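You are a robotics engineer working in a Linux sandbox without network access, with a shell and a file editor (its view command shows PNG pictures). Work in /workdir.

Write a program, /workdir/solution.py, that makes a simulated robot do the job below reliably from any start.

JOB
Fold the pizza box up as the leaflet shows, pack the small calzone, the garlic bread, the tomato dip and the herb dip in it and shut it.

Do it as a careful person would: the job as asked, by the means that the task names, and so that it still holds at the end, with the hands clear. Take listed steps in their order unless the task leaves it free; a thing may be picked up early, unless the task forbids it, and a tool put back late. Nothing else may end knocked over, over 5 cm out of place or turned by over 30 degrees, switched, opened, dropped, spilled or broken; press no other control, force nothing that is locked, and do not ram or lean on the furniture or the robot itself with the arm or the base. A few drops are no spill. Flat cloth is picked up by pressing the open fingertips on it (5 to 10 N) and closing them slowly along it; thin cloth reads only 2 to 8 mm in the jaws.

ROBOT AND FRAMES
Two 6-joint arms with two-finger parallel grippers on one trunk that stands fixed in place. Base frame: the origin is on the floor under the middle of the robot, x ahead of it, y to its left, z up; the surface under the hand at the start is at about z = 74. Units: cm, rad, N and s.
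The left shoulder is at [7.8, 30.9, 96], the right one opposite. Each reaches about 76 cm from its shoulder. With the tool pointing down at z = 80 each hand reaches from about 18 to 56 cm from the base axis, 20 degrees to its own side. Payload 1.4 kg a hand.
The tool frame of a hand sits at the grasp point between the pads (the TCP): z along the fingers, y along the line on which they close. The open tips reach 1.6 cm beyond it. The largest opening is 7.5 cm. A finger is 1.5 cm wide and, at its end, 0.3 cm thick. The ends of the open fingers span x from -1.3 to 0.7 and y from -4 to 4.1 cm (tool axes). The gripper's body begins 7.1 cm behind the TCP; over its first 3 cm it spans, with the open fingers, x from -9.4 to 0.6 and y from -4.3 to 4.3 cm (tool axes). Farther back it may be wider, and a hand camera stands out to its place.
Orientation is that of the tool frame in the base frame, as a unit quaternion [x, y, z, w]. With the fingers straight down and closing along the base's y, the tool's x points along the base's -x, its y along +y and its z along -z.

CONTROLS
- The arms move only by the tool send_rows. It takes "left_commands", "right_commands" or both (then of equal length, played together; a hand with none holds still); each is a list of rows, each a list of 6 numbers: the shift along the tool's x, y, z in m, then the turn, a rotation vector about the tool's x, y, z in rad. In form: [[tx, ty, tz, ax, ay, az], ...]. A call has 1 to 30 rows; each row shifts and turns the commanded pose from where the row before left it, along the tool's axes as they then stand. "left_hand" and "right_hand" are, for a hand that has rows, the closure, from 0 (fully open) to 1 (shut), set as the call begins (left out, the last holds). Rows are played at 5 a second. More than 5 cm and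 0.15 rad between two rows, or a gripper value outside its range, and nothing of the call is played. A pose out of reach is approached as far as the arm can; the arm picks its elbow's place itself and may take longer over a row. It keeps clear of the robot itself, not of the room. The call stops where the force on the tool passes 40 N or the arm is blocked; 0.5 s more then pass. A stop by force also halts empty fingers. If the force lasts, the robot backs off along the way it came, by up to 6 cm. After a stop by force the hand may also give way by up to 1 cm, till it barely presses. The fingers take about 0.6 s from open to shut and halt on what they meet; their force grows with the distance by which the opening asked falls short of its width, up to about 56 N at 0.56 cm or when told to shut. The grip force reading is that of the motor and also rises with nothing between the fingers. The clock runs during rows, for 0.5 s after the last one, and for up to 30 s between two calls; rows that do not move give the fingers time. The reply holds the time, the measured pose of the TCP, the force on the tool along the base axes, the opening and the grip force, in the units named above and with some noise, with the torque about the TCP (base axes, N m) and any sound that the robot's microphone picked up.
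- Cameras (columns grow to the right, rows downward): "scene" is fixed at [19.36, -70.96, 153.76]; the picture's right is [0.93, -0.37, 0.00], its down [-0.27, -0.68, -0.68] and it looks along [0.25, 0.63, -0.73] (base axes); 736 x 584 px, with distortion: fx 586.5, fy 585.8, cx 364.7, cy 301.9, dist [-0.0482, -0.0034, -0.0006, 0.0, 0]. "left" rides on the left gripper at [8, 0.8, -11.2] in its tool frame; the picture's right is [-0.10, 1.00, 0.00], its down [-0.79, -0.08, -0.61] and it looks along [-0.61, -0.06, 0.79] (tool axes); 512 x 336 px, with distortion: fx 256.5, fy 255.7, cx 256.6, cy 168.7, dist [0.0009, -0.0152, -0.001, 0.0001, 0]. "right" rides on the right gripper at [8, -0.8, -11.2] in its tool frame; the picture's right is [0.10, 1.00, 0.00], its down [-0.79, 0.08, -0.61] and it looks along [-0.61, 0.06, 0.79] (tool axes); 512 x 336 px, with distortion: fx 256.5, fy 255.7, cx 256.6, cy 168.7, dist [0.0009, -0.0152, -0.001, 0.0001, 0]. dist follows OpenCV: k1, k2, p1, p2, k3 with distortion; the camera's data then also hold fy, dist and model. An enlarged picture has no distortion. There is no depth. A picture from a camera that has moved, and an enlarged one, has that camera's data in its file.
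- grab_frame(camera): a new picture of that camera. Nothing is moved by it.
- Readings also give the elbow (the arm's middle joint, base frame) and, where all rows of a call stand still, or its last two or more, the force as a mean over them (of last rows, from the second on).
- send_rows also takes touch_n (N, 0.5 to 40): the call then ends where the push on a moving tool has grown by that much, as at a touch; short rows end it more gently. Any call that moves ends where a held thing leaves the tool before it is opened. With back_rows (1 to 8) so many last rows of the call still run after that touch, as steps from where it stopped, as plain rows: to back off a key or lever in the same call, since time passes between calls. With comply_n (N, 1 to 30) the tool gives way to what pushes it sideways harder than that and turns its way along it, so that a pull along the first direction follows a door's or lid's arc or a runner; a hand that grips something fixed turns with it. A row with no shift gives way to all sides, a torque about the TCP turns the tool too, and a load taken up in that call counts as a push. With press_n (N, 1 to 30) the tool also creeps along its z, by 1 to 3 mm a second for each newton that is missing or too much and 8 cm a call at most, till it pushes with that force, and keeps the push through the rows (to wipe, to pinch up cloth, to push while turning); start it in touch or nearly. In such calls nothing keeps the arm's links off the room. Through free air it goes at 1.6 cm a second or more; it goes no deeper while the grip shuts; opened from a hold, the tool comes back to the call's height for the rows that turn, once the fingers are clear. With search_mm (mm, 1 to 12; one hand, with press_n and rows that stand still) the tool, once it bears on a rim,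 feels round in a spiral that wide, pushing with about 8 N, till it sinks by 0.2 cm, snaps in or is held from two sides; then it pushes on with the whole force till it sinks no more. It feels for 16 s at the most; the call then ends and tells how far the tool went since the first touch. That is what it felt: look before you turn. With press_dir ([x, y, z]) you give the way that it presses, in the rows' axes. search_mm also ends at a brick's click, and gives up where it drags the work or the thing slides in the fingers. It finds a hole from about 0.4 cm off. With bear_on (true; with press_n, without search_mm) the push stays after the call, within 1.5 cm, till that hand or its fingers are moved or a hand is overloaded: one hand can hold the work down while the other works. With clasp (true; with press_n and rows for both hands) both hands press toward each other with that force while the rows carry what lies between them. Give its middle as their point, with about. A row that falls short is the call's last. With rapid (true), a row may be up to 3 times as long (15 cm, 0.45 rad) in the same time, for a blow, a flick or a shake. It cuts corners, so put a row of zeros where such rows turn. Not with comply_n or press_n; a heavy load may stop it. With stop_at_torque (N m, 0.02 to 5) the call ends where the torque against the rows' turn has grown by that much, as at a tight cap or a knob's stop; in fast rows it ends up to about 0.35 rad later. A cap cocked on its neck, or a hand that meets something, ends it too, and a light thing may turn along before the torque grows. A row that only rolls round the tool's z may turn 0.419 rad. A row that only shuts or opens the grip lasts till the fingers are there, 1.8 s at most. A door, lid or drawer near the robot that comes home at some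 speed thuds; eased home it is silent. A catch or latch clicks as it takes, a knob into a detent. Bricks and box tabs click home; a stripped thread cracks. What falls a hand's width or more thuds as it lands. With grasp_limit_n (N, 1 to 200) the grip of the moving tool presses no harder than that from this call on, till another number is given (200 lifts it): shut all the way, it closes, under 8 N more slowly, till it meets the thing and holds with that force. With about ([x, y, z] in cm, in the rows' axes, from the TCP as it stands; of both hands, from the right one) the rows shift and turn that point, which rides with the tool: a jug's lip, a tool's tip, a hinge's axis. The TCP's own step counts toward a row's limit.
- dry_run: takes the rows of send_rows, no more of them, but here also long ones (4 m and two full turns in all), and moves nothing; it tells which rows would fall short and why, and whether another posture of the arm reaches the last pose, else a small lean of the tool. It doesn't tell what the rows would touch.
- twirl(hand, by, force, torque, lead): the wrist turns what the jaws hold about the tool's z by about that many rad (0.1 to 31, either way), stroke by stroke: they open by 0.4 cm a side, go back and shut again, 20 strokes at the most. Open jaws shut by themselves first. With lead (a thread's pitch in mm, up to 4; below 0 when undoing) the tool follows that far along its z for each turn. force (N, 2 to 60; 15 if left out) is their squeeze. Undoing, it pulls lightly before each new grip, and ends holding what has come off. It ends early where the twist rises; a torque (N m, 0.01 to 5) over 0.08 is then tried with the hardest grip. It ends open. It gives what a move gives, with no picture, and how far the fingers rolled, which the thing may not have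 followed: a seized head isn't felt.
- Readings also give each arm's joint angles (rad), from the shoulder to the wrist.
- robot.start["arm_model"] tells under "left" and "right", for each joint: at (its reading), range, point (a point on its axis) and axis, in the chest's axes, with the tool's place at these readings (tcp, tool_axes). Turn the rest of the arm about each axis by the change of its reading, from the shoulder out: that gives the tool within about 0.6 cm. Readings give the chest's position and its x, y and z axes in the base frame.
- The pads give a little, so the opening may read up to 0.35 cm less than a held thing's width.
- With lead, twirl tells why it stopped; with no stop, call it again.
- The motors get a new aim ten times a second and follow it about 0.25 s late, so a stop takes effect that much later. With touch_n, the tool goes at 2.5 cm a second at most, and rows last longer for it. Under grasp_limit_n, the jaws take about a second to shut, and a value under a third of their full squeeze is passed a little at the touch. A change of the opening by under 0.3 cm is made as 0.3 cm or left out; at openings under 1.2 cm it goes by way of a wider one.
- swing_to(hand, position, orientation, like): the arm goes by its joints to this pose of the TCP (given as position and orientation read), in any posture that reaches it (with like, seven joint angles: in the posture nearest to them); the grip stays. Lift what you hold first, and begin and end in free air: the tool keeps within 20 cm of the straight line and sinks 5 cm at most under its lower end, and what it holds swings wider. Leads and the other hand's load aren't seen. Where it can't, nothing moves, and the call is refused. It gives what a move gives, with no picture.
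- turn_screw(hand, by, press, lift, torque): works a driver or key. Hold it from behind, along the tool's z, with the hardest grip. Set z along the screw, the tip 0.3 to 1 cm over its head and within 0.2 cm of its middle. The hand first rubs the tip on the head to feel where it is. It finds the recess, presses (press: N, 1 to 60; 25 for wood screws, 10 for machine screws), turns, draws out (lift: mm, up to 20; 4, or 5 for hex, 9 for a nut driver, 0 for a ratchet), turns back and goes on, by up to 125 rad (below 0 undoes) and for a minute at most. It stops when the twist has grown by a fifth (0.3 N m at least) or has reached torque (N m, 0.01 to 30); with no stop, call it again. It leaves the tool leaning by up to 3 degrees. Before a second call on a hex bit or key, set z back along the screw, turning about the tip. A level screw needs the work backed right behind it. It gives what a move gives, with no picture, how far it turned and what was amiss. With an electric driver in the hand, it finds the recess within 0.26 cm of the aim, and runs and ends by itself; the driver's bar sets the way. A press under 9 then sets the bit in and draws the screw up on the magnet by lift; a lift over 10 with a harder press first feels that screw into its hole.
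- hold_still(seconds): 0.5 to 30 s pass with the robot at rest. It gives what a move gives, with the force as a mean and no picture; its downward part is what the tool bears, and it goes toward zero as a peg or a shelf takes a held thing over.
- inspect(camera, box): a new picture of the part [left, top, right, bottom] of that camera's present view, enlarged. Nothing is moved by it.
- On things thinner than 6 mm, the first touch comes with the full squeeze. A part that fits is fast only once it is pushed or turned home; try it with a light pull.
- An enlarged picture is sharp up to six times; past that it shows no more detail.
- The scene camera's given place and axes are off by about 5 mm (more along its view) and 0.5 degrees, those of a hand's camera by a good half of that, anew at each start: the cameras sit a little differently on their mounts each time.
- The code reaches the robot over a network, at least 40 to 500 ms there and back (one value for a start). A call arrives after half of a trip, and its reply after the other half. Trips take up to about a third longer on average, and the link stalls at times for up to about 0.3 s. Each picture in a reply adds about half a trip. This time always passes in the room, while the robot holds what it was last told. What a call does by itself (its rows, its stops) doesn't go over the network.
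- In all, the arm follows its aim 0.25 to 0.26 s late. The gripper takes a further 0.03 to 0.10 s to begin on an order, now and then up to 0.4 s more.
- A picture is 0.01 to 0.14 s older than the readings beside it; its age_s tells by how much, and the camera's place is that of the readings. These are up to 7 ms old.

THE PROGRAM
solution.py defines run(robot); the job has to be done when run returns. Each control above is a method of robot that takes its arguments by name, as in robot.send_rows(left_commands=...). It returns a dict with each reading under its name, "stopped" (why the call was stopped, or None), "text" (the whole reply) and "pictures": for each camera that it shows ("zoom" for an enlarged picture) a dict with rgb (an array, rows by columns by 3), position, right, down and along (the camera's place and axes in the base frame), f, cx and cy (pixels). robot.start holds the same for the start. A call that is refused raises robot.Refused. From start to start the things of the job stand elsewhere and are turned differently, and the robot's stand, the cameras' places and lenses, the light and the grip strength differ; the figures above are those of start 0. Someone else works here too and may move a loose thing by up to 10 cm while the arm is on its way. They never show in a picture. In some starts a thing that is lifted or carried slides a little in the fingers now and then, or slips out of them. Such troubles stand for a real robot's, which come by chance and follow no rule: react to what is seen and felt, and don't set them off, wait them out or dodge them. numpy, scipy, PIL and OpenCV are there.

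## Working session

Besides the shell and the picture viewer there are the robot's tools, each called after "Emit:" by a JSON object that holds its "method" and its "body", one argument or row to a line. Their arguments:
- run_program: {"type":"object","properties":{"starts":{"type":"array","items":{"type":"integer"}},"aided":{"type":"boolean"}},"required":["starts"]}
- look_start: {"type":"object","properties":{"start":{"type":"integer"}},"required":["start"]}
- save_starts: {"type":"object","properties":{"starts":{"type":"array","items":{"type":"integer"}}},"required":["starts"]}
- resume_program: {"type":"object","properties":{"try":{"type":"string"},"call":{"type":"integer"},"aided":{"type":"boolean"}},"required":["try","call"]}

Start 0 reads:
time_s: 0.0
left_position: [35.61, 47.82, 95.33]
left_orientation: [-0.008, 1.0, 0.006, 0.009]
left_wrist_force: [-0.1, 0.4, 0.4]
left_moment: [0.0, 0.01, -0.03]
left_grip_width: 7.49
left_finger_force: 0.1
left_joint angles: [-0.483, 0.417, 0.0, 1.422, 1.281, 1.574, -0.468]
left_elbow: [17.19, 35.9, 120.09]
right_position: [29.62, -15.17, 102.4]
right_orientation: [-0.006, 1.0, 0.011, 0.003]
right_wrist_force: [0.5, -1.1, -0.9]
right_moment: [0.01, 0.03, 0.0]
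right_grip_width: 7.49
right_finger_force: 0.0
right_joint angles: [0.478, 0.173, 0.0, 1.461, 1.494, 1.552, 0.466]
right_elbow: [11.82, -27.01, 122.0]
chest position: [0.0, -0.01, 95.98]
chest axes: [[1.0, 0.0, 0.0], [0.0, 1.0, 0.0], [0.0, 0.0, 1.0]]
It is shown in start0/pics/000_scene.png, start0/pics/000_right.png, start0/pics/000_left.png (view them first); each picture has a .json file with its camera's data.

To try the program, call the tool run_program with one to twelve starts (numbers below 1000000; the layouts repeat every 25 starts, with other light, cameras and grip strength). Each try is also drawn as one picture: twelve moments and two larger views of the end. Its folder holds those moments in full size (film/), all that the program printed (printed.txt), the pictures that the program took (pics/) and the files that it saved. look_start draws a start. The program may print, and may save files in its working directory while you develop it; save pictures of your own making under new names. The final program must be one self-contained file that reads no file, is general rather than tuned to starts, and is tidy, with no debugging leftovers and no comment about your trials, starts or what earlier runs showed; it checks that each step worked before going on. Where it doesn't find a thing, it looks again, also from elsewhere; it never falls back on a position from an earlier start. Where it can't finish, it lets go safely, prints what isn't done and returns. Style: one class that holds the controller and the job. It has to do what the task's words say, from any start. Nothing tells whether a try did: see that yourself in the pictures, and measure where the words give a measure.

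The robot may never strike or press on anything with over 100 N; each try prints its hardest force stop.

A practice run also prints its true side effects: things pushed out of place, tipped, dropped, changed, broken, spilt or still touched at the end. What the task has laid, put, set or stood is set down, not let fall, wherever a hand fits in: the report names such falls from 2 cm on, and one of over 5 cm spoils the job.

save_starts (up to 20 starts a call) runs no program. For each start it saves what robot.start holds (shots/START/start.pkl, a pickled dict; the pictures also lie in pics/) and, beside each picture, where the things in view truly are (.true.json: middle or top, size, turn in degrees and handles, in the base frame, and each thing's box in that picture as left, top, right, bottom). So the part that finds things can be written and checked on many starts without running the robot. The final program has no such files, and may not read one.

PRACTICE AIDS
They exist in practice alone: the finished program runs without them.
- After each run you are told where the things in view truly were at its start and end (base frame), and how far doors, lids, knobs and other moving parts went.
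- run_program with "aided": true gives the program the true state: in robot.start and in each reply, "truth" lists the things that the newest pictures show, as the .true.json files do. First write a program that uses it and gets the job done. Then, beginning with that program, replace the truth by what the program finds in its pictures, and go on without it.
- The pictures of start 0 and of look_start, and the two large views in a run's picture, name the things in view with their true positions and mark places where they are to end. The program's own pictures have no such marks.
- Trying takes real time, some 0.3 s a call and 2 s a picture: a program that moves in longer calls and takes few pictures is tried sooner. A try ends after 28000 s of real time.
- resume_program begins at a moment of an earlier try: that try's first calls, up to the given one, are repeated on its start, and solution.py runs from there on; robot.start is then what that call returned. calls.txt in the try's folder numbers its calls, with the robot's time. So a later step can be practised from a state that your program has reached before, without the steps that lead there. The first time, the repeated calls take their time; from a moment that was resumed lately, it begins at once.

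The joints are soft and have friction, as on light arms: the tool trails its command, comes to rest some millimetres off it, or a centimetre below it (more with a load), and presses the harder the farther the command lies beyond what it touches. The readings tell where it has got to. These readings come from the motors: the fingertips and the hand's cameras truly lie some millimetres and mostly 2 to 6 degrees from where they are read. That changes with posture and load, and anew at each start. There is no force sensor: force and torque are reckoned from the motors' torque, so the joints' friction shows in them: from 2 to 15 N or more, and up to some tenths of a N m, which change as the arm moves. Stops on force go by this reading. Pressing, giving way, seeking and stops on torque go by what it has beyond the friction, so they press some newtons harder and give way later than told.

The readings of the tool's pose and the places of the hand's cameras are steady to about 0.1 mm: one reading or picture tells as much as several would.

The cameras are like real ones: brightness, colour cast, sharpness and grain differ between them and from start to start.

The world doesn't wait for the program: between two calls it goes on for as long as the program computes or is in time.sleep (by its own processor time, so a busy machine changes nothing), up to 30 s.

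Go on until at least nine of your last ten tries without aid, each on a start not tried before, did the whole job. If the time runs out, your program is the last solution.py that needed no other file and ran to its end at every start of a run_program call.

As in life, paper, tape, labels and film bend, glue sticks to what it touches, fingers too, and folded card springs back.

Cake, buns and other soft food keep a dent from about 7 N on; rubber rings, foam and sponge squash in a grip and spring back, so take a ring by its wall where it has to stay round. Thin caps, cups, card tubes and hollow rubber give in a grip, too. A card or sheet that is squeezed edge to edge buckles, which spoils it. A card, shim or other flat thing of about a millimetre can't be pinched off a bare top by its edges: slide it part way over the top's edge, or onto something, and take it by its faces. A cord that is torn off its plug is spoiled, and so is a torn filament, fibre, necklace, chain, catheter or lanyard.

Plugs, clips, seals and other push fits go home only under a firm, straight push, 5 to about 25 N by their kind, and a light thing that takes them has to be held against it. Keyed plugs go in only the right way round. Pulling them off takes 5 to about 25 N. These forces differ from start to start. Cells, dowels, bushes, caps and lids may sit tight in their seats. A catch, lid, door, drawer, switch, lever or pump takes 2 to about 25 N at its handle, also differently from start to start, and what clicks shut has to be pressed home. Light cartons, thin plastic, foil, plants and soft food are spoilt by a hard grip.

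```bash
cd /workdir; ls -laR . | head -50; cat start0/pics/*.json; nproc; free -g
```

```text
.:
total 16
drwxr-xr-x  4 agent agent 4096 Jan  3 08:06 .
drwxr-xr-x 22 root  root  4096 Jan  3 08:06 ..
drwxr-xr-x  2 agent agent 4096 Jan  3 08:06 pics
drwxr-xr-x  3 agent agent 4096 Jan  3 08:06 start0

./pics:
total 8
drwxr-xr-x 2 agent agent 4096 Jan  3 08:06 .
drwxr-xr-x 4 agent agent 4096 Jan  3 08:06 ..

./start0:
total 12
drwxr-xr-x 3 agent agent 4096 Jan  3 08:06 .
drwxr-xr-x 4 agent agent 4096 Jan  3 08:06 ..
drwxr-xr-x 2 agent agent 4096 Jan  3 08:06 pics

./start0/pics:
total 1116
drwxr-xr-x 2 agent agent   4096 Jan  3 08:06 .
drwxr-xr-x 3 agent agent   4096 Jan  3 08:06 ..
-rw-r--r-- 1 agent agent    275 Jan  1  1970 000_left.json
-rw-r--r-- 1 agent agent 192508 Jan  1  1970 000_left.png
-rw-r--r-- 1 agent agent    275 Jan  1  1970 000_right.json
-rw-r--r-- 1 agent agent 255951 Jan  1  1970 000_right.png
-rw-r--r-- 1 agent agent    274 Jan  1  1970 000_scene.json
-rw-r--r-- 1 agent agent 668778 Jan  1  1970 000_scene.png
{"position": [27.51, 48.41, 106.33], "right": [0.0811, 0.9966, 0.0152], "down": [0.7779, -0.0728, 0.6242], "along": [0.6231, -0.0389, -0.7811], "f": 256.5, "cx": 256.6, "cy": 168.7, "fy": 255.7, "dist": [0.0009, -0.0152, -0.001, 0.0001, 0], "model": "radial", "age_s": 0.051}{"position": [21.52, -16.36, 113.48], "right": [-0.1104, 0.9936, 0.0234], "down": [0.7842, 0.0726, 0.6162], "along": [0.6106, 0.0864, -0.7872], "f": 256.5, "cx": 256.6, "cy": 168.7, "fy": 255.7, "dist": [0.0009, -0.0152, -0.001, 0.0001, 0], "model": "radial", "age_s": 0.024}{"position": [19.36, -70.96, 153.76], "right": [0.9275, -0.3737, 0.0], "down": [-0.2745, -0.6814, -0.6785], "along": [0.2536, 0.6293, -0.7346], "f": 586.5, "cx": 364.7, "cy": 301.9, "fy": 585.8, "dist": [-0.0482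, -0.0034, -0.0006, 0.0, 0], "model": "radial", "age_s": 0.106}2
               total        used        free      shared  buff/cache   available
Mem:               3           0           3           0           0           3
Swap:              0           0           0
```

View /workdir/start0/pics/000_scene.png

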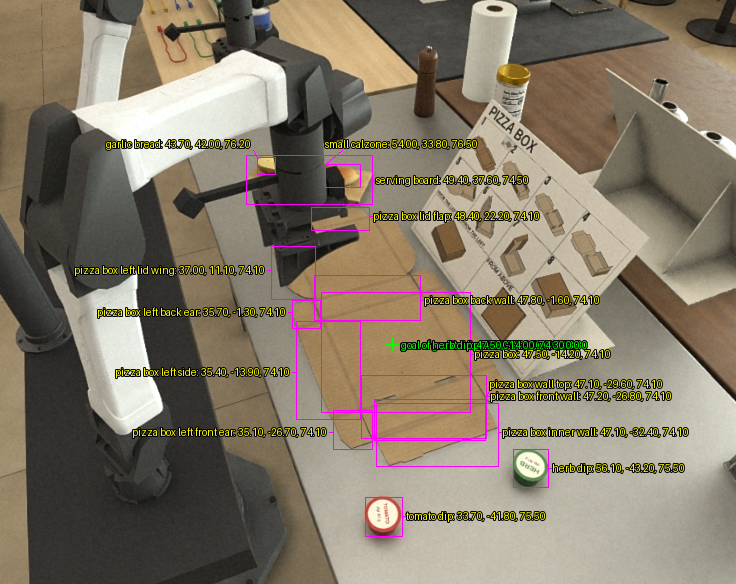

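View /workdir/start0/pics/000_right.png

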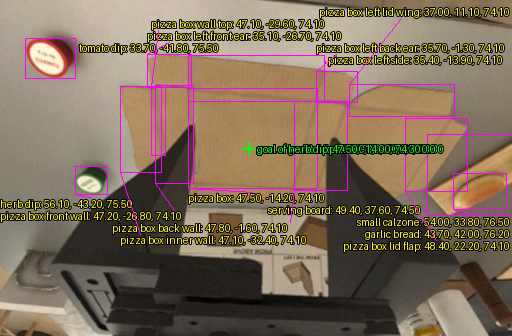

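View /workdir/start0/pics/000_left.png

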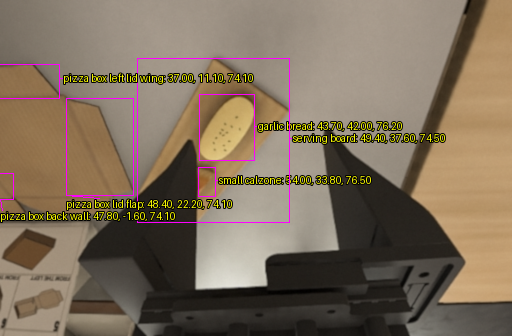

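Emit:
{"method": "save_starts", "body": {
  "starts": [0,1,2,3,4,5,6,7,8,9,10,11,12,13,14,15,16,17,18,19]
}}

```text
shots/0: start.pkl, pics/000_scene.true.json, pics/000_right.true.json, pics/000_left.true.json
shots/1: start.pkl, pics/000_scene.true.json, pics/000_right.true.json, pics/000_left.true.json
shots/2: start.pkl, pics/000_scene.true.json, pics/000_right.true.json, pics/000_left.true.json
shots/3: start.pkl, pics/000_scene.true.json, pics/000_right.true.json, pics/000_left.true.json
shots/4: start.pkl, pics/000_scene.true.json, pics/000_right.true.json, pics/000_left.true.json
shots/5: start.pkl, pics/000_scene.true.json, pics/000_right.true.json, pics/000_left.true.json
shots/6: start.pkl, pics/000_scene.true.json, pics/000_right.true.json, pics/000_left.true.json
shots/7: start.pkl, pics/000_scene.true.json, pics/000_right.true.json, pics/000_left.true.json
shots/8: start.pkl, pics/000_scene.true.json, pics/000_right.true.json, pics/000_left.true.json
shots/9: start.pkl, pics/000_scene.true.json, pics/000_right.true.json, pics/000_left.true.json
shots/10: start.pkl, pics/000_scene.true.json, pics/000_right.true.json, pics/000_left.true.json
shots/11: start.pkl, pics/000_scene.true.json, pics/000_right.true.json, pics/000_left.true.json
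shots/12: start.pkl, pics/000_scene.true.json, pics/000_right.true.json, pics/000_left.true.json
shots/13: start.pkl, pics/000_scene.true.json, pics/000_right.true.json, pics/000_left.true.json
shots/14: start.pkl, pics/000_scene.true.json, pics/000_right.true.json, pics/000_left.true.json
shots/15: start.pkl, pics/000_scene.true.json, pics/000_right.true.json, pics/000_left.true.json
shots/16: start.pkl, pics/000_scene.true.json, pics/000_right.true.json, pics/000_left.true.json
shots/17: start.pkl, pics/000_scene.true.json, pics/000_right.true.json, pics/000_left.true.json
shots/18: start.pkl, pics/000_scene.true.json, pics/000_right.true.json, pics/000_left.true.json
shots/19: start.pkl, pics/000_scene.true.json, pics/000_right.true.json, pics/000_left.true.json
```

Emit:
{"method": "save_starts", "body": {
  "starts": [20,21,22,23,24]
}}

```text
shots/20: start.pkl, pics/000_scene.true.json, pics/000_right.true.json, pics/000_left.true.json
shots/21: start.pkl, pics/000_scene.true.json, pics/000_right.true.json, pics/000_left.true.json
shots/22: start.pkl, pics/000_scene.true.json, pics/000_right.true.json, pics/000_left.true.json
shots/23: start.pkl, pics/000_scene.true.json, pics/000_right.true.json, pics/000_left.true.json
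shots/24: start.pkl, pics/000_scene.true.json, pics/000_right.true.json, pics/000_left.true.json
```

```bash
cd /workdir; ls shots/0 shots/0/pics; cat shots/0/pics/000_scene.true.json; python3 -c "
import pickle
d=pickle.load(open('shots/0/start.pkl','rb'))
for k,v in d.items():
    if k!='pictures': print(k, repr(v))
for k,v in d['pictures'].items():
    print(k,{a:(b if a!='rgb' else b.shape) for a,b in v.items()})
"; python3 -c "import sys; print(sys.version)"; pip list 2>/dev/null
```

```text
shots/0:
pics
start.pkl

shots/0/pics:
000_left.json
000_left.png
000_left.true.json
000_right.json
000_right.png
000_right.true.json
000_scene.json
000_scene.png
000_scene.true.json
{"time_s": 0.0, "things": [{"name": "pizza box", "centre": [47.5, -14.2, 74.1], "size": [19.3, 20.3, 0.3], "yaw": -1.0, "tilt": 0, "foot_top_z": [74.0, 74.3], "box": [321, 292, 470, 412]}, {"name": "small calzone", "centre": [54.0, 33.8, 76.5], "size": [10.4, 5.4, 3.0], "yaw": 142.0, "tilt": 0, "foot_top_z": [75.0, 78.0], "box": [325, 164, 360, 187]}, {"name": "pizza box inside", "top": [47.5, -14.0, 74.3], "size": [16.6, 16.6], "yaw": -1.0}, {"name": "garlic bread", "centre": [43.7, 42.0, 76.2], "size": [10.4, 4.5, 2.4], "yaw": 142.0, "tilt": 0, "foot_top_z": [75.0, 77.4], "box": [257, 157, 275, 174]}, {"name": "tomato dip", "centre": [33.7, -41.8, 75.5], "size": [4.8, 4.7, 2.9], "yaw": -107.0, "tilt": 0, "foot_top_z": [74.0, 76.9], "box": [365, 497, 402, 536]}, {"name": "herb dip", "centre": [56.1, -43.2, 75.5], "size": [4.8, 4.7, 2.9], "yaw": 125.0, "tilt": 0, "foot_top_z": [74.0, 76.9], "box": [513, 449, 548, 487]}, {"name": "serving board", "centre": [49.4, 37.6, 74.5], "size": [11.5, 27.0, 1.0], "yaw": 52.0, "tilt": 0, "foot_top_z": [74.0, 75.0], "box": [246, 155, 372, 204]}, {"name": "pizza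 box left side", "centre": [35.4, -13.9, 74.1], "moves": "turns", "axis": [0.02, 1.0, 0.0], "pivot": [37.9, -14.0, 74.1], "now": 0.0, "shut_open": [90.0, 0.0], "box": [296, 321, 360, 419]}, {"name": "pizza box left front ear", "centre": [35.1, -26.7, 74.1], "handles": [[36.0, -29.0, 74.1]], "moves": "turns", "axis": [-1.0, 0.02, 0.0], "pivot": [35.1, -23.7, 74.1], "now": -0.0, "shut_open": [90.0, 0.0], "box": [333, 410, 372, 449]}, {"name": "pizza box left back ear", "centre": [35.7, -1.3, 74.1], "handles": [[36.7, 0.7, 74.1]], "moves": "turns", "axis": [1.0, -0.02, 0.0], "pivot": [35.6, -4.1, 74.1], "now": 0.0, "shut_open": [90.0, 0.0], "box": [292, 300, 320, 328]}, {"name": "pizza box lid flap", "centre": [48.4, 22.2, 74.1], "handles": [[48.4, 23.4, 74.1]], "moves": "turns", "axis": [1.0, -0.02, 0.0], "pivot": [48.3, 20.1, 74.1], "now": 0.0, "shut_open": [90.0, 0.0], "box": [311, 207, 369, 230]}, {"name": "pizza box front wall", "centre": [47.2, -26.8, 74.1], "moves": "turns", "axis": [-1.0, 0.02, 0.0], "pivot": [47.3, -24.4, 74.1], "now": -0.0, "shut_open": [90.0, 0.0], "box": [361, 375, 486, 438]}, {"name": "pizza box back wall", "centre": [47.8, -1.6, 74.1], "moves": "turns", "axis": [1.0, -0.02, 0.0], "pivot": [47.7, -4.0, 74.1], "now": -0.0, "shut_open": [90.0, 0.0], "box": [314, 275, 420, 320]}, {"name": "pizza box wall top", "centre": [47.1, -29.6, 74.1], "moves": "turns", "axis": [-1.0, 0.02, 0.0], "pivot": [47.1, -29.3, 74.1], "now": -0.0, "shut_open": [90.0, 0.0], "box": [374, 399, 485, 440]}, {"name": "pizza box inner wall", "centre": [47.1, -32.4, 74.1], "handles": [[47.0, -34.0, 74.1]], "moves": "turns", "axis": [-1.0, 0.02, 0.0], "pivot": [47.1, -29.9, 74.1], "now": 0.0, "shut_open": [90.0, 0.0], "box": [376, 403, 498, 466]}, {"name": "pizza box left lid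 wing", "centre": [37.0, 11.1, 74.1], "handles": [[35.6, 12.3, 74.1]], "moves": "turns", "axis": [0.02, 1.0, 0.0], "pivot": [38.9, 10.7, 74.1], "now": 0.0, "shut_open": [90.0, 0.0], "box": [271, 246, 315, 299]}]}stopped None
text 'time_s: 0.0\nleft_position: [35.61, 47.82, 95.33]\nleft_orientation: [-0.008, 1.0, 0.006, 0.009]\nleft_wrist_force: [-0.1, 0.4, 0.4]\nleft_moment: [0.0, 0.01, -0.03]\nleft_grip_width: 7.49\nleft_finger_force: 0.1\nleft_joint angles: [-0.483, 0.417, 0.0, 1.422, 1.281, 1.574, -0.468]\nleft_elbow: [17.19, 35.9, 120.09]\nright_position: [29.62, -15.17, 102.4]\nright_orientation: [-0.006, 1.0, 0.011, 0.003]\nright_wrist_force: [0.5, -1.1, -0.9]\nright_moment: [0.01, 0.03, 0.0]\nright_grip_width: 7.49\nright_finger_force: 0.0\nright_joint angles: [0.478, 0.173, 0.0, 1.461, 1.494, 1.552, 0.466]\nright_elbow: [11.82, -27.01, 122.0]\nchest position: [0.0, -0.01, 95.98]\nchest axes: [[1.0, 0.0, 0.0], [0.0, 1.0, 0.0], [0.0, 0.0, 1.0]]'
time_s 0.0
left_position [35.61, 47.82, 95.33]
left_orientation [-0.008, 1.0, 0.006, 0.009]
left_wrist_force [-0.1, 0.4, 0.4]
left_moment [0.0, 0.01, -0.03]
left_grip_width 7.49
left_finger_force 0.1
left_joint angles [-0.483, 0.417, 0.0, 1.422, 1.281, 1.574, -0.468]
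left_elbow [17.19, 35.9, 120.09]
right_position [29.62, -15.17, 102.4]
right_orientation [-0.006, 1.0, 0.011, 0.003]
right_wrist_force [0.5, -1.1, -0.9]
right_moment [0.01, 0.03, 0.0]
right_grip_width 7.49
right_finger_force 0.0
right_joint angles [0.478, 0.173, 0.0, 1.461, 1.494, 1.552, 0.466]
right_elbow [11.82, -27.01, 122.0]
chest position [0.0, -0.01, 95.98]
chest axes [[1.0, 0.0, 0.0], [0.0, 1.0, 0.0], [0.0, 0.0, 1.0]]
arm_model {'left': {'at': [-0.48258, 0.41713, 0.0, 1.42192, 1.28055, 1.57359, -0.4674], 'range': [[-2.58309, 3.01942], [-1.53589, 2.05949], [0.0, 0.0], [0.03491, 3.05433], [-1.53589, 1.53589], [0.03491, 3.10669], [-2.05949, 2.05949]], 'point': [[6.0, 30.0, -4.09], [7.77, 30.93, 0.0], [7.77, 30.93, 0.0], [17.25, 35.89, 24.14], [39.58, 47.59, 23.43], [43.22, 49.5, 16.11], [39.79, 47.71, 12.5]], 'axis': [[0.0, 0.0, -1.0], [-0.4641, 0.8858, 0.0], [0.0, 0.0, 0.0], [-0.4641, 0.8858, 0.0], [-0.4641, 0.8858, 0.0], [0.8856, 0.464, 0.0219], [-0.0181, -0.0126, 0.9998]], 'slides': [False, False, False, False, False, False, False], 'tcp': [35.63, 47.81, -0.68], 'tool_axes': [[-0.9997, -0.0151, -0.0183], [-0.0153, 0.9998, 0.0124], [0.0181, 0.0126, -0.9998]]}, 'right': {'at': [0.47874, 0.17314, 0.0, 1.46067, 1.4933, 1.55247, 0.46688], 'range': [[-2.58309, 3.01942], [-1.53589, 2.05949], [0.0, 0.0], [0.03491, 3.05433], [-1.53589, 1.53589], [0.03491, 3.10669], [-2.05949, 2.05949]], 'point': [[6.0, -30.0, -4.09], [7.77, -29.08, 0.0], [7.77, -29.08, 0.0], [11.81, -26.98, 26.01], [33.85, -15.54, 30.45], [37.45, -13.68, 23.11], [33.96, -15.42, 19.52]], 'axis': [[0.0, 0.0, 1.0], [-0.4606, 0.8876, 0.0], [0.0, 0.0, 0.0], [-0.4606, 0.8876, 0.0], [-0.4606, 0.8876, 0.0], [-0.8875, -0.4606, -0.0144], [0.0043, 0.023, -0.9997]], 'slides': [False, False, False, False, False, False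, False], 'tcp': [29.62, -15.17, 6.4], 'tool_axes': [[-0.9999, -0.0119, -0.0046], [-0.012, 0.9997, 0.0229], [0.0043, 0.023, -0.9997]]}}
scene {'position': array([ 19.36, -70.96, 153.76]), 'right': array([ 0.9275, -0.3737,  0.    ]), 'down': array([-0.2745, -0.6814, -0.6785]), 'along': array([ 0.2536,  0.6293, -0.7346]), 'f': 586.5, 'cx': 364.7, 'cy': 301.9, 'fy': 585.8, 'dist': array([-0.0482, -0.0034, -0.0006,  0.    ,  0.    ]), 'model': 'radial', 'age_s': 0.106, 'rgb': (584, 736, 3)}
right {'position': array([ 21.52, -16.36, 113.48]), 'right': array([-0.1104,  0.9936,  0.0234]), 'down': array([0.7842, 0.0726, 0.6162]), 'along': array([ 0.6106,  0.0864, -0.7872]), 'f': 256.5, 'cx': 256.6, 'cy': 168.7, 'fy': 255.7, 'dist': array([ 0.0009, -0.0152, -0.001 ,  0.0001,  0.    ]), 'model': 'radial', 'age_s': 0.024, 'rgb': (336, 512, 3)}
left {'position': array([ 27.51,  48.41, 106.33]), 'right': array([0.0811, 0.9966, 0.0152]), 'down': array([ 0.7779, -0.0728,  0.6242]), 'along': array([ 0.6231, -0.0389, -0.7811]), 'f': 256.5, 'cx': 256.6, 'cy': 168.7, 'fy': 255.7, 'dist': array([ 0.0009, -0.0152, -0.001 ,  0.0001,  0.    ]), 'model': 'radial', 'age_s': 0.051, 'rgb': (336, 512, 3)}
3.13.15 (main, Aug  5 2026, 12:25:43) [GCC 15.3.0]
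```

```bash
cd /workdir; mkdir -p dev tmp; cat > dev/mont.py <<'E'
import sys, numpy as np
from PIL import Image, ImageDraw
def mont(files, out, cols, w=None, labels=None):
    ims=[Image.open(f).convert('RGB') if isinstance(f,str) else Image.fromarray(f) for f in files]
    if w: ims=[i.resize((w,int(i.height*w/i.width)),Image.LANCZOS) for i in ims]
    W=max(i.width for i in ims);H=max(i.height for i in ims)
    rows=(len(ims)+cols-1)//cols
    M=Image.new('RGB',(W*cols,H*rows))
    for k,i in enumerate(ims):
        if labels: ImageDraw.Draw(i).text((3,3),str(labels[k]),fill=(255,255,0))
        M.paste(i,((k%cols)*W,(k//cols)*H))
    M.save(out)
if __name__=='__main__':
    out=sys.argv[1];cols=int(sys.argv[2]);w=int(sys.argv[3]);f=sys.argv[4:]
    mont(f,out,cols,w or None,['/'.join(x.split('/')[-3:]) for x in f])
E
python3 dev/mont.py tmp/m.jpg 3 620 shots/{0,1,2,3,4,5,6,7,8}/pics/000_scene.png
python3 - <<'E'
import json,pickle
for s in range(25):
    th={}
    for c in ['scene','left','right']:
        for t in json.load(open(f'/workdir/shots/{s}/pics/000_{c}.true.json'))['things']: th[t['name']]=t
    d=pickle.load(open(f'/workdir/shots/{s}/start.pkl','rb'))
    print(s, 'cam',d['pictures']['scene']['position'],'L',d['left_position'],'R',d['right_position'], d['chest position'])
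    for n in ['pizza box','small calzone','garlic bread','tomato dip','herb dip','serving board']:
        if n in th: print('   ',n,th[n]['centre'],th[n]['size'],th[n]['yaw'],end=';')
    print()
    print('    other',[n for n in th if not n.startswith('pizza box') and n not in ['small calzone','garlic bread','tomato dip','herb dip','serving board']])
E
```

```text
0 cam [ 19.36 -70.96 153.76] L [35.61, 47.82, 95.33] R [29.62, -15.17, 102.4] [0.0, -0.01, 95.98]
    pizza box [47.5, -14.2, 74.1] [19.3, 20.3, 0.3] -1.0;    small calzone [54.0, 33.8, 76.5] [10.4, 5.4, 3.0] 142.0;    garlic bread [43.7, 42.0, 76.2] [10.4, 4.5, 2.4] 142.0;    tomato dip [33.7, -41.8, 75.5] [4.8, 4.7, 2.9] -107.0;    herb dip [56.1, -43.2, 75.5] [4.8, 4.7, 2.9] 125.0;    serving board [49.4, 37.6, 74.5] [11.5, 27.0, 1.0] 52.0;
    other []
1 cam [  14.98 -119.22  215.98] L [36.69, 46.16, 95.17] R [32.96, -21.62, 95.03] [0.0, 0.01, 95.98]
    pizza box [37.4, -19.0, 74.1] [19.3, 20.3, 0.3] 6.0;    small calzone [44.8, 43.3, 76.5] [10.4, 5.4, 3.0] -58.0;    garlic bread [51.7, 32.0, 76.2] [10.4, 4.5, 2.4] -58.0;    tomato dip [28.6, -45.9, 75.5] [4.8, 4.7, 2.9] -108.0;    herb dip [46.2, -45.3, 75.5] [4.8, 4.7, 2.9] -21.0;    serving board [47.9, 38.1, 74.5] [11.5, 27.0, 1.0] -148.0;
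    other []
2 cam [ 11.32 -80.45 147.85] L [26.39, 5.54, 95.28] R [29.02, -16.35, 98.95] [0.01, -0.01, 95.98]
    pizza box [39.2, -12.5, 74.1] [19.3, 20.3, 0.3] 24.0;    small calzone [61.1, 38.0, 76.5] [10.4, 5.4, 3.0] -173.0;    garlic bread [48.0, 36.5, 76.2] [10.4, 4.5, 2.4] -173.0;    tomato dip [27.4, -36.7, 75.5] [4.8, 4.7, 2.9] -141.0;    herb dip [37.8, -50.0, 75.5] [4.8, 4.7, 2.9] -25.0;
    other []
3 cam [-19.88  82.95 192.09] L [31.8, 53.78, 95.25] R [26.84, -7.17, 100.68] [-0.01, -0.01, 96.02]
    pizza box [33.2, -4.2, 74.1] [19.3, 20.3, 0.3] 0.0;    small calzone [41.9, 45.3, 76.5] [10.4, 5.4, 3.0] 132.0;    garlic bread [33.1, 55.1, 76.2] [10.4, 4.5, 2.4] 132.0;    tomato dip [40.1, -32.6, 75.5] [4.8, 4.7, 2.9] -47.0;    herb dip [39.2, -46.2, 75.5] [4.8, 4.7, 2.9] 153.0;    serving board [38.0, 49.8, 74.5] [11.5, 27.0, 1.0] 42.0;
    other []
4 cam [-20.06 100.57 227.39] L [36.19, 47.77, 95.12] R [33.42, -21.11, 94.95] [-0.02, -0.02, 96.0]
    pizza box [40.2, -16.0, 74.1] [19.3, 20.3, 0.3] -7.0;    small calzone [50.5, 41.5, 76.5] [10.4, 5.4, 3.0] 38.0;    garlic bread [61.0, 49.5, 76.2] [10.4, 4.5, 2.4] 38.0;    tomato dip [33.6, -42.6, 75.5] [4.8, 4.7, 2.9] 169.0;    herb dip [35.6, -53.4, 75.5] [4.8, 4.7, 2.9] 59.0;    serving board [55.3, 45.0, 74.5] [11.5, 27.0, 1.0] -52.0;
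    other []
5 cam [ 11.28 -89.18 154.36] L [32.78, 22.8, 94.84] R [27.18, -2.73, 94.86] [-0.0, -0.01, 96.01]
    pizza box [38.5, 6.8, 74.1] [19.3, 20.3, 0.3] -3.0;    small calzone [50.0, 50.9, 76.5] [10.4, 5.4, 3.0] 171.0;    garlic bread [37.0, 53.0, 76.2] [10.4, 4.5, 2.4] 171.0;    tomato dip [33.5, -21.3, 75.5] [4.8, 4.7, 2.9] 140.0;    herb dip [44.8, -21.6, 75.5] [4.8, 4.7, 2.9] 49.0;
    other []
6 cam [ 19.89 -82.42 152.24] L [27.36, 44.42, 98.64] R [28.34, -17.73, 101.03] [-0.01, -0.0, 96.02]
    pizza box [31.5, -8.5, 74.1] [19.3, 20.3, 0.3] -2.0;    small calzone [55.9, 38.9, 76.5] [10.4, 5.4, 3.0] 147.0;    garlic bread [45.0, 46.3, 76.2] [10.4, 4.5, 2.4] 147.0;    tomato dip [33.7, -37.1, 75.5] [4.8, 4.7, 2.9] 66.0;    herb dip [29.2, -46.7, 75.5] [4.8, 4.7, 2.9] 54.0;    serving board [51.0, 42.3, 74.5] [11.5, 27.0, 1.0] 57.0;
    other []
7 cam [  22.17 -145.24  179.94] L [34.4, 50.22, 95.14] R [35.68, -16.69, 95.04] [-0.01, 0.01, 96.01]
    pizza box [43.0, -11.2, 74.1] [19.3, 20.3, 0.3] 19.0;    small calzone [54.9, 40.9, 76.5] [10.4, 5.4, 3.0] 138.0;    garlic bread [45.1, 49.8, 76.2] [10.4, 4.5, 2.4] 138.0;    tomato dip [31.5, -45.4, 75.5] [4.8, 4.7, 2.9] -85.0;    herb dip [56.1, -38.4, 75.5] [4.8, 4.7, 2.9] -61.0;    serving board [50.5, 45.0, 74.5] [11.5, 27.0, 1.0] 48.0;
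    other []
8 cam [-23.96 145.77 189.7 ] L [31.46, 23.97, 100.1] R [29.61, -40.26, 94.68] [0.0, 0.02, 96.01]
    pizza box [46.2, 8.3, 74.1] [19.3, 20.3, 0.3] -16.0;    small calzone [58.6, 55.3, 76.5] [10.4, 5.4, 3.0] 144.0;    garlic bread [48.1, 63.1, 76.2] [10.4, 4.5, 2.4] 144.0;    tomato dip [72.5, -24.2, 75.5] [4.8, 4.7, 2.9] -78.0;    herb dip [49.0, -26.7, 75.5] [4.8, 4.7, 2.9] 95.0;
    other []
9 cam [-26.77 -53.25 183.29] L [33.03, 51.94, 95.12] R [35.03, -18.18, 95.02] [0.0, 0.01, 96.0]
    pizza box [44.6, -3.1, 74.1] [19.3, 20.3, 0.3] 24.0;    small calzone [64.8, 44.2, 76.5] [10.4, 5.4, 3.0] -100.0;    garlic bread [62.5, 31.2, 76.2] [10.4, 4.5, 2.4] -100.0;    tomato dip [58.7, -36.8, 75.5] [4.8, 4.7, 2.9] 29.0;    herb dip [43.4, -39.8, 75.5] [4.8, 4.7, 2.9] -109.0;
    other []
10 cam [ 29.61  60.44 171.54] L [32.37, 53.29, 95.35] R [30.35, -13.32, 101.1] [0.0, -0.02, 96.0]
    pizza box [45.8, -5.3, 74.1] [19.3, 20.3, 0.3] -13.0;    small calzone [61.8, 42.0, 76.5] [10.4, 5.4, 3.0] 139.0;    garlic bread [51.9, 50.7, 76.2] [10.4, 4.5, 2.4] 139.0;    tomato dip [36.9, -32.8, 75.5] [4.8, 4.7, 2.9] 127.0;    herb dip [54.3, -40.0, 75.5] [4.8, 4.7, 2.9] -11.0;    serving board [57.3, 46.0, 74.5] [11.5, 27.0, 1.0] 49.0;
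    other []
11 cam [  2.73  83.36 155.56] L [32.57, 22.89, 101.72] R [27.94, -43.38, 97.54] [-0.01, 0.01, 95.99]
    pizza box [41.2, 2.2, 74.1] [19.3, 20.3, 0.3] -12.0;    small calzone [40.4, 51.6, 76.5] [10.4, 5.4, 3.0] 30.0;    garlic bread [51.8, 58.2, 76.2] [10.4, 4.5, 2.4] 30.0;    tomato dip [58.5, -38.2, 75.5] [4.8, 4.7, 2.9] 24.0;    herb dip [31.3, -37.3, 75.5] [4.8, 4.7, 2.9] 16.0;
    other []
12 cam [  7.17  74.88 138.97] L [31.2, 12.47, 94.9] R [30.29, -55.26, 95.13] [-0.01, 0.01, 95.99]
    pizza box [47.7, -13.2, 74.1] [19.3, 20.3, 0.3] 14.0;    small calzone [42.3, 38.5, 76.5] [10.4, 5.4, 3.0] 30.0;    garlic bread [53.8, 45.0, 76.2] [10.4, 4.5, 2.4] 31.0;    tomato dip [43.4, -47.7, 75.5] [4.8, 4.7, 2.9] 139.0;    herb dip [75.4, -34.4, 75.5] [4.8, 4.7, 2.9] -166.0;
    other []
13 cam [-35.39 122.35 200.62] L [29.86, 55.23, 95.11] R [27.33, -43.99, 99.03] [-0.0, 0.0, 95.99]
    pizza box [42.6, -7.0, 74.1] [19.3, 20.3, 0.3] -6.0;    small calzone [49.6, 47.9, 76.5] [10.4, 5.4, 3.0] 158.0;    garlic bread [37.4, 52.8, 76.2] [10.4, 4.5, 2.4] 158.0;    tomato dip [60.3, -23.1, 75.5] [4.8, 4.7, 2.9] -110.0;    herb dip [39.4, -35.6, 75.5] [4.8, 4.7, 2.9] 147.0;    serving board [44.1, 50.2, 74.5] [11.5, 27.0, 1.0] 68.0;
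    other []
14 cam [ -0.3   87.74 149.61] L [35.68, 17.55, 95.0] R [31.94, -9.95, 94.96] [0.0, -0.01, 96.01]
    pizza box [39.1, -3.2, 74.1] [19.3, 20.3, 0.3] 37.0;    small calzone [51.5, 46.0, 76.5] [10.4, 5.4, 3.0] 87.0;    garlic bread [52.4, 59.2, 76.2] [10.4, 4.5, 2.4] 87.0;    herb dip [38.1, -34.3, 75.5] [4.8, 4.7, 2.9] 176.0;
    other []
15 cam [ 34.05 -62.32 162.6 ] L [29.27, 55.96, 95.22] R [35.32, -48.18, 95.07] [0.0, 0.01, 96.0]
    pizza box [48.3, -2.3, 74.1] [19.3, 20.3, 0.3] 16.0;    small calzone [66.5, 50.4, 76.5] [10.4, 5.4, 3.0] 156.0;    garlic bread [54.5, 56.0, 76.2] [10.4, 4.5, 2.4] 156.0;    tomato dip [70.2, -27.2, 75.5] [4.8, 4.7, 2.9] -51.0;    herb dip [58.3, -28.5, 75.5] [4.8, 4.7, 2.9] 173.0;    serving board [61.0, 53.0, 74.5] [11.5, 27.0, 1.0] 66.0;
    other []
16 cam [ 20.71 -63.84 144.02] L [29.9, 55.52, 95.17] R [32.39, -7.78, 95.14] [-0.02, -0.0, 96.02]
    pizza box [53.2, 2.7, 74.1] [19.3, 20.3, 0.3] 24.0;    small calzone [68.3, 44.4, 76.5] [10.4, 5.4, 3.0] 142.0;    garlic bread [57.9, 52.5, 76.2] [10.4, 4.5, 2.4] 142.0;    tomato dip [53.0, -25.7, 75.5] [4.8, 4.7, 2.9] 99.0;    herb dip [65.2, -33.5, 75.5] [4.8, 4.7, 2.9] -94.0;
    other []
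17 cam [ -54.65 -105.11  193.08] L [33.77, 20.99, 94.92] R [30.85, -12.4, 94.98] [0.0, -0.01, 95.99]
    pizza box [40.8, -0.7, 74.1] [19.3, 20.3, 0.3] 31.0;    small calzone [42.9, 41.3, 76.5] [10.4, 5.4, 3.0] 66.0;    garlic bread [48.4, 53.3, 76.2] [10.4, 4.5, 2.4] 66.0;    tomato dip [62.5, -39.6, 75.5] [4.8, 4.7, 2.9] -77.0;    herb dip [46.9, -35.0, 75.5] [4.8, 4.7, 2.9] -40.0;
    other []
18 cam [-39.72 111.67 202.76] L [37.7, 44.17, 95.3] R [37.54, -33.13, 95.03] [0.0, 0.01, 96.01]
    pizza box [37.8, -19.1, 74.1] [19.3, 20.3, 0.3] -7.0;    small calzone [34.1, 45.1, 76.5] [10.4, 5.4, 3.0] -73.0;    garlic bread [37.9, 32.5, 76.2] [10.4, 4.5, 2.4] -73.0;    tomato dip [29.8, -48.2, 75.5] [4.8, 4.7, 2.9] 164.0;    herb dip [53.4, -49.8, 75.5] [4.8, 4.7, 2.9] -127.0;    serving board [35.8, 39.3, 74.5] [11.5, 27.0, 1.0] -163.0;
    other []
19 cam [ 2.0000e-02 -1.3476e+02  1.9796e+02] L [28.97, 41.94, 100.01] R [31.28, -24.27, 94.9] [0.0, 0.01, 95.99]
    pizza box [50.5, -18.0, 74.1] [19.3, 20.3, 0.3] 6.0;    small calzone [55.3, 47.6, 76.5] [10.4, 5.4, 3.0] -83.0;    garlic bread [56.8, 34.4, 76.2] [10.4, 4.5, 2.4] -83.0;    tomato dip [41.4, -53.7, 75.5] [4.8, 4.7, 2.9] -66.0;    herb dip [51.1, -47.0, 75.5] [4.8, 4.7, 2.9] -86.0;    serving board [55.9, 41.6, 74.5] [11.5, 27.0, 1.0] -173.0;
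    other []
20 cam [ -12.3  -110.34  162.66] L [37.62, 44.29, 95.17] R [29.0, -26.82, 94.86] [0.01, 0.01, 96.0]
    pizza box [48.6, -20.6, 74.1] [19.3, 20.3, 0.3] 8.0;    small calzone [39.4, 33.0, 76.5] [10.4, 5.4, 3.0] 18.0;    garlic bread [52.0, 36.9, 76.2] [10.4, 4.5, 2.4] 18.0;    tomato dip [37.7, -55.9, 75.5] [4.8, 4.7, 2.9] -65.0;    herb dip [31.4, -40.0, 75.5] [4.8, 4.7, 2.9] 156.0;    serving board [45.1, 34.7, 74.5] [11.5, 27.0, 1.0] -72.0;
    other []
21 cam [ -5.37 140.07 180.97] L [31.55, 23.7, 102.65] R [32.28, -7.47, 95.02] [-0.01, 0.0, 95.99]
    pizza box [39.2, 6.5, 74.1] [19.3, 20.3, 0.3] 5.0;    small calzone [74.6, 44.2, 76.5] [10.4, 5.4, 3.0] -169.0;    garlic bread [61.6, 41.8, 76.2] [10.4, 4.5, 2.4] -169.0;    tomato dip [32.3, -22.7, 75.5] [4.8, 4.7, 2.9] -67.0;    herb dip [45.4, -30.6, 75.5] [4.8, 4.7, 2.9] 39.0;
    other []
22 cam [-24.37 -84.66 229.19] L [35.76, 16.87, 95.13] R [26.21, -45.47, 99.12] [-0.0, -0.03, 96.01]
    pizza box [48.7, 4.6, 74.1] [19.3, 20.3, 0.3] 142.0;    small calzone [54.6, 37.1, 76.5] [10.4, 5.4, 3.0] 62.0;    garlic bread [60.9, 48.8, 76.2] [10.4, 4.5, 2.4] 62.0;    tomato dip [46.3, -49.3, 75.5] [4.8, 4.7, 2.9] -44.0;    herb dip [62.3, -42.2, 75.5] [4.8, 4.7, 2.9] 79.0;
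    other []
23 cam [ 26.94 107.71 172.98] L [30.79, 13.94, 100.33] R [30.7, -12.7, 98.46] [0.01, 0.0, 95.98]
    pizza box [46.5, -8.4, 74.1] [19.3, 20.3, 0.3] -9.0;    small calzone [43.8, 45.9, 76.5] [10.4, 5.4, 3.0] 7.0;    garlic bread [56.9, 47.5, 76.2] [10.4, 4.5, 2.4] 8.0;    tomato dip [30.7, -28.0, 75.5] [4.8, 4.7, 2.9] 68.0;    herb dip [41.7, -36.6, 75.5] [4.8, 4.7, 2.9] 138.0;
    other []
24 cam [  -7.56 -101.18  157.1 ] L [24.8, 47.88, 98.5] R [32.01, -8.24, 95.09] [0.01, 0.01, 96.0]
    pizza box [43.3, 0.0, 74.1] [19.3, 20.3, 0.3] 9.0;    small calzone [69.2, 46.6, 76.5] [10.4, 5.4, 3.0] -163.0;    garlic bread [56.6, 42.8, 76.2] [10.4, 4.5, 2.4] -163.0;    tomato dip [52.3, -36.5, 75.5] [4.8, 4.7, 2.9] -138.0;    herb dip [27.2, -24.6, 75.5] [4.8, 4.7, 2.9] 47.0;
    other []
```

View /workdir/tmp/m.jpg

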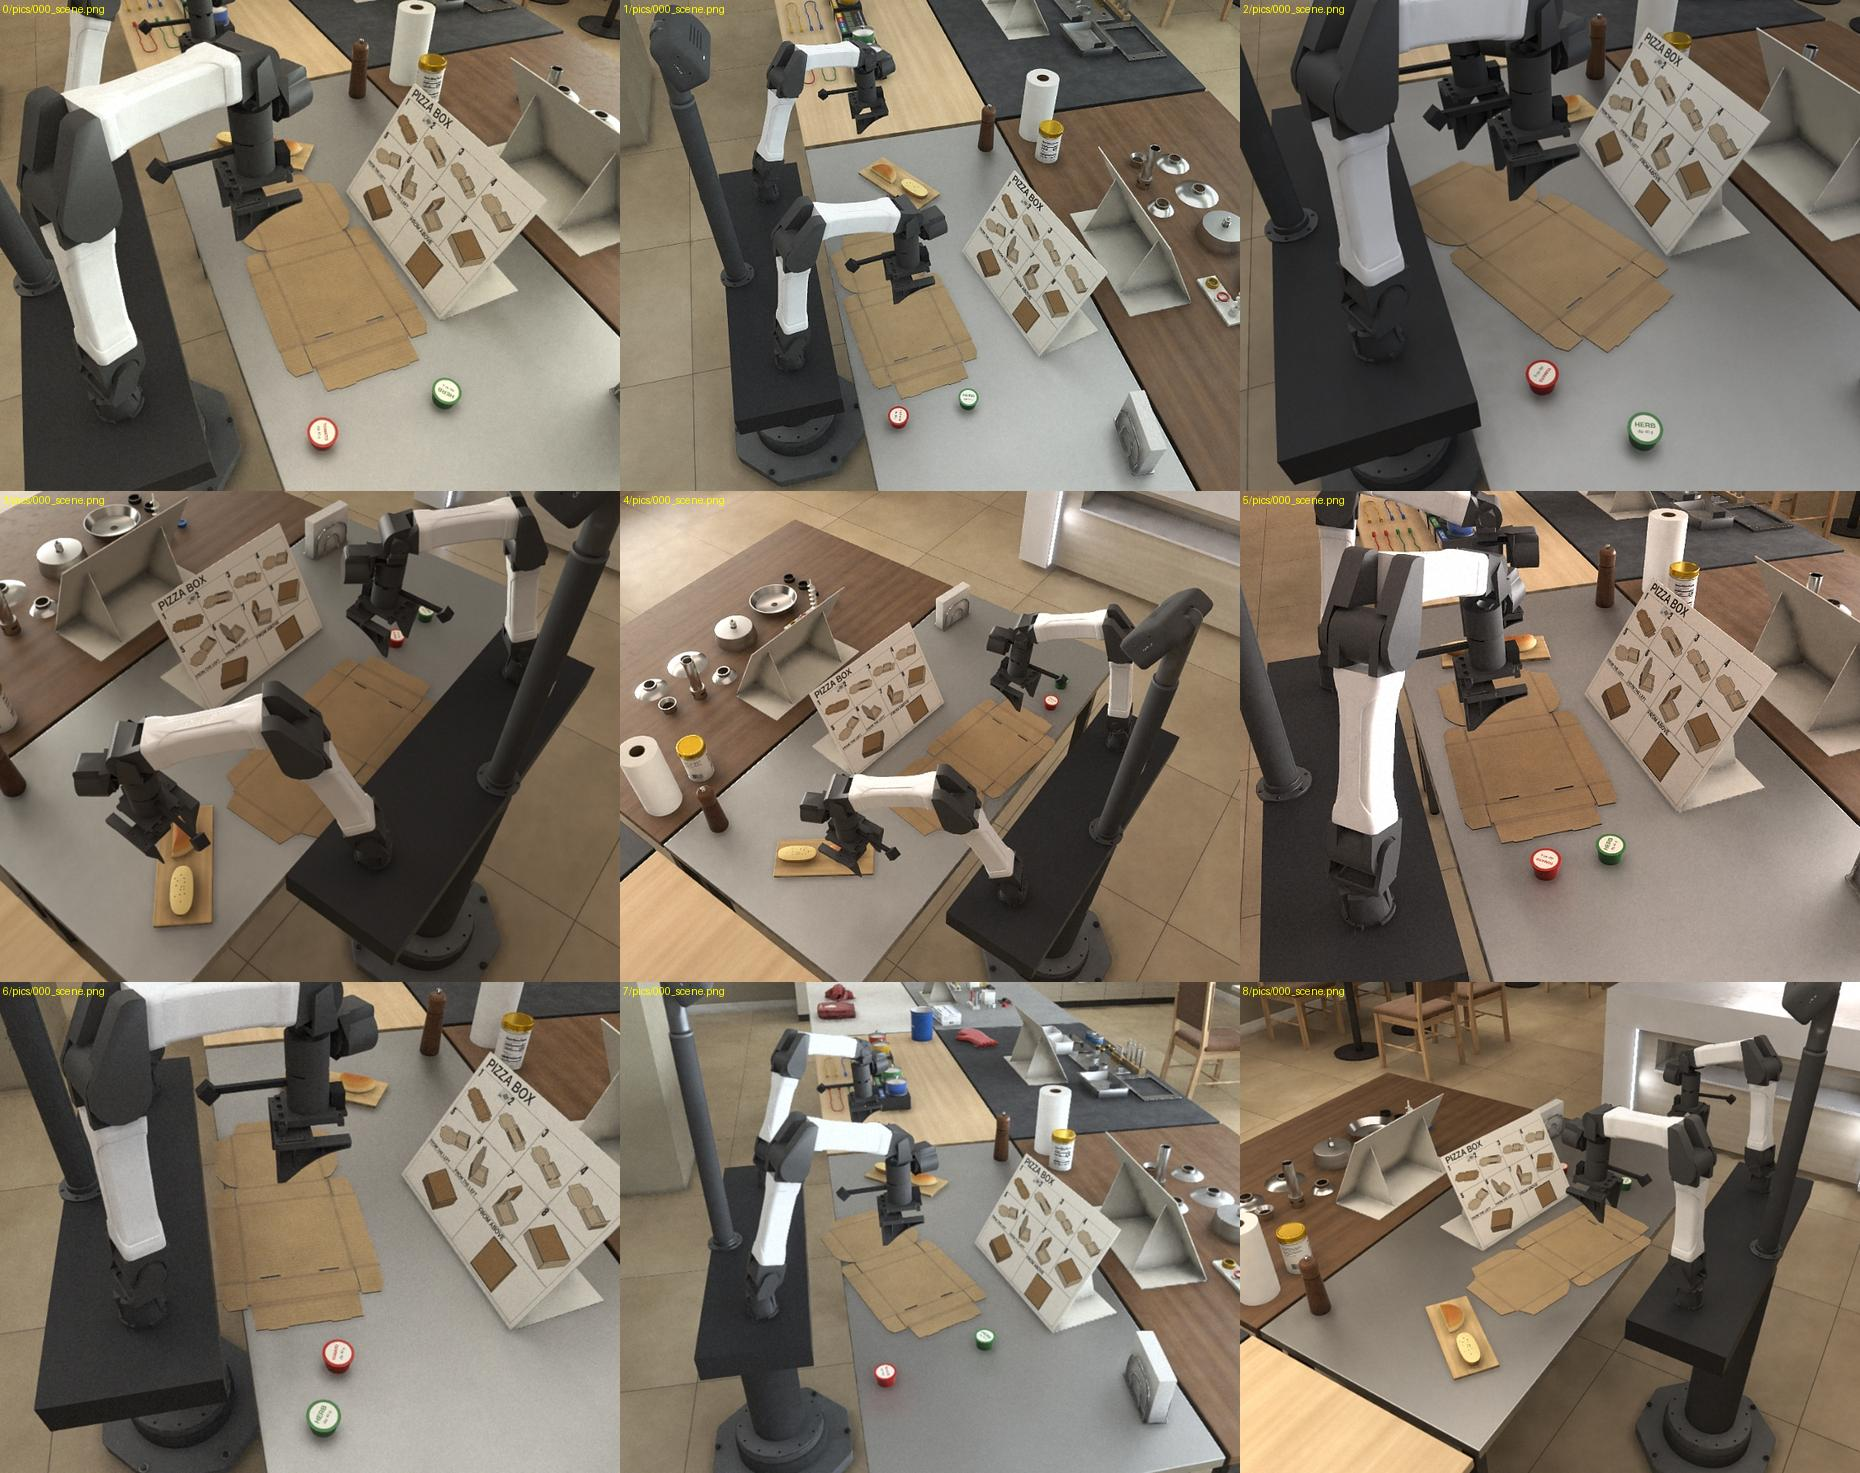

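```bash
cd /workdir; python3 dev/mont.py tmp/m.jpg 4 490 shots/{9..24}/pics/000_scene.png
cat > solution.py <<'E'
import numpy as np
def run(robot):
    r=robot.inspect(camera='scene',box=[400,90,660,385])
    print(r['text']); print({k:v for k,v in r['pictures']['zoom'].items() if k!='rgb'}, r['pictures']['zoom']['rgb'].shape)
    r=robot.inspect(camera='scene',box=[280,200,520,480])
    # right hand camera looks at the leaflet
    from scipy.spatial.transform import Rotation as R
    R0=R.from_quat([0,1,0,0])
    q=(R.from_euler('y',-25,degrees=True)*R0).as_quat()
    r=robot.swing_to(hand='right',position=[48,-15,98],orientation=list(q))
    print(r['text'])
    r=robot.grab_frame(camera='right'); print(r['text'])
    r=robot.grab_frame(camera='scene')
    for b in ([130,20,260,150],[250,20,380,150],[130,130,260,260],[250,130,380,260]):
        r=robot.inspect(camera='right',box=b)
    r=robot.send_rows(right_commands=[[0,0,-0.01,0,0,0]])
    print(r['text']); print(r.keys(), r['pictures'].keys())
    r=robot.dry_run(right_commands=[[0,0,-0.01,0,0,0],[-0.5,0,0,0,0,0]])
    print(r)
    r=robot.hold_still(seconds=0.5); print(r)
    print([a for a in dir(robot) if not a.startswith('_')])
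E
```

```text
(no output)
```

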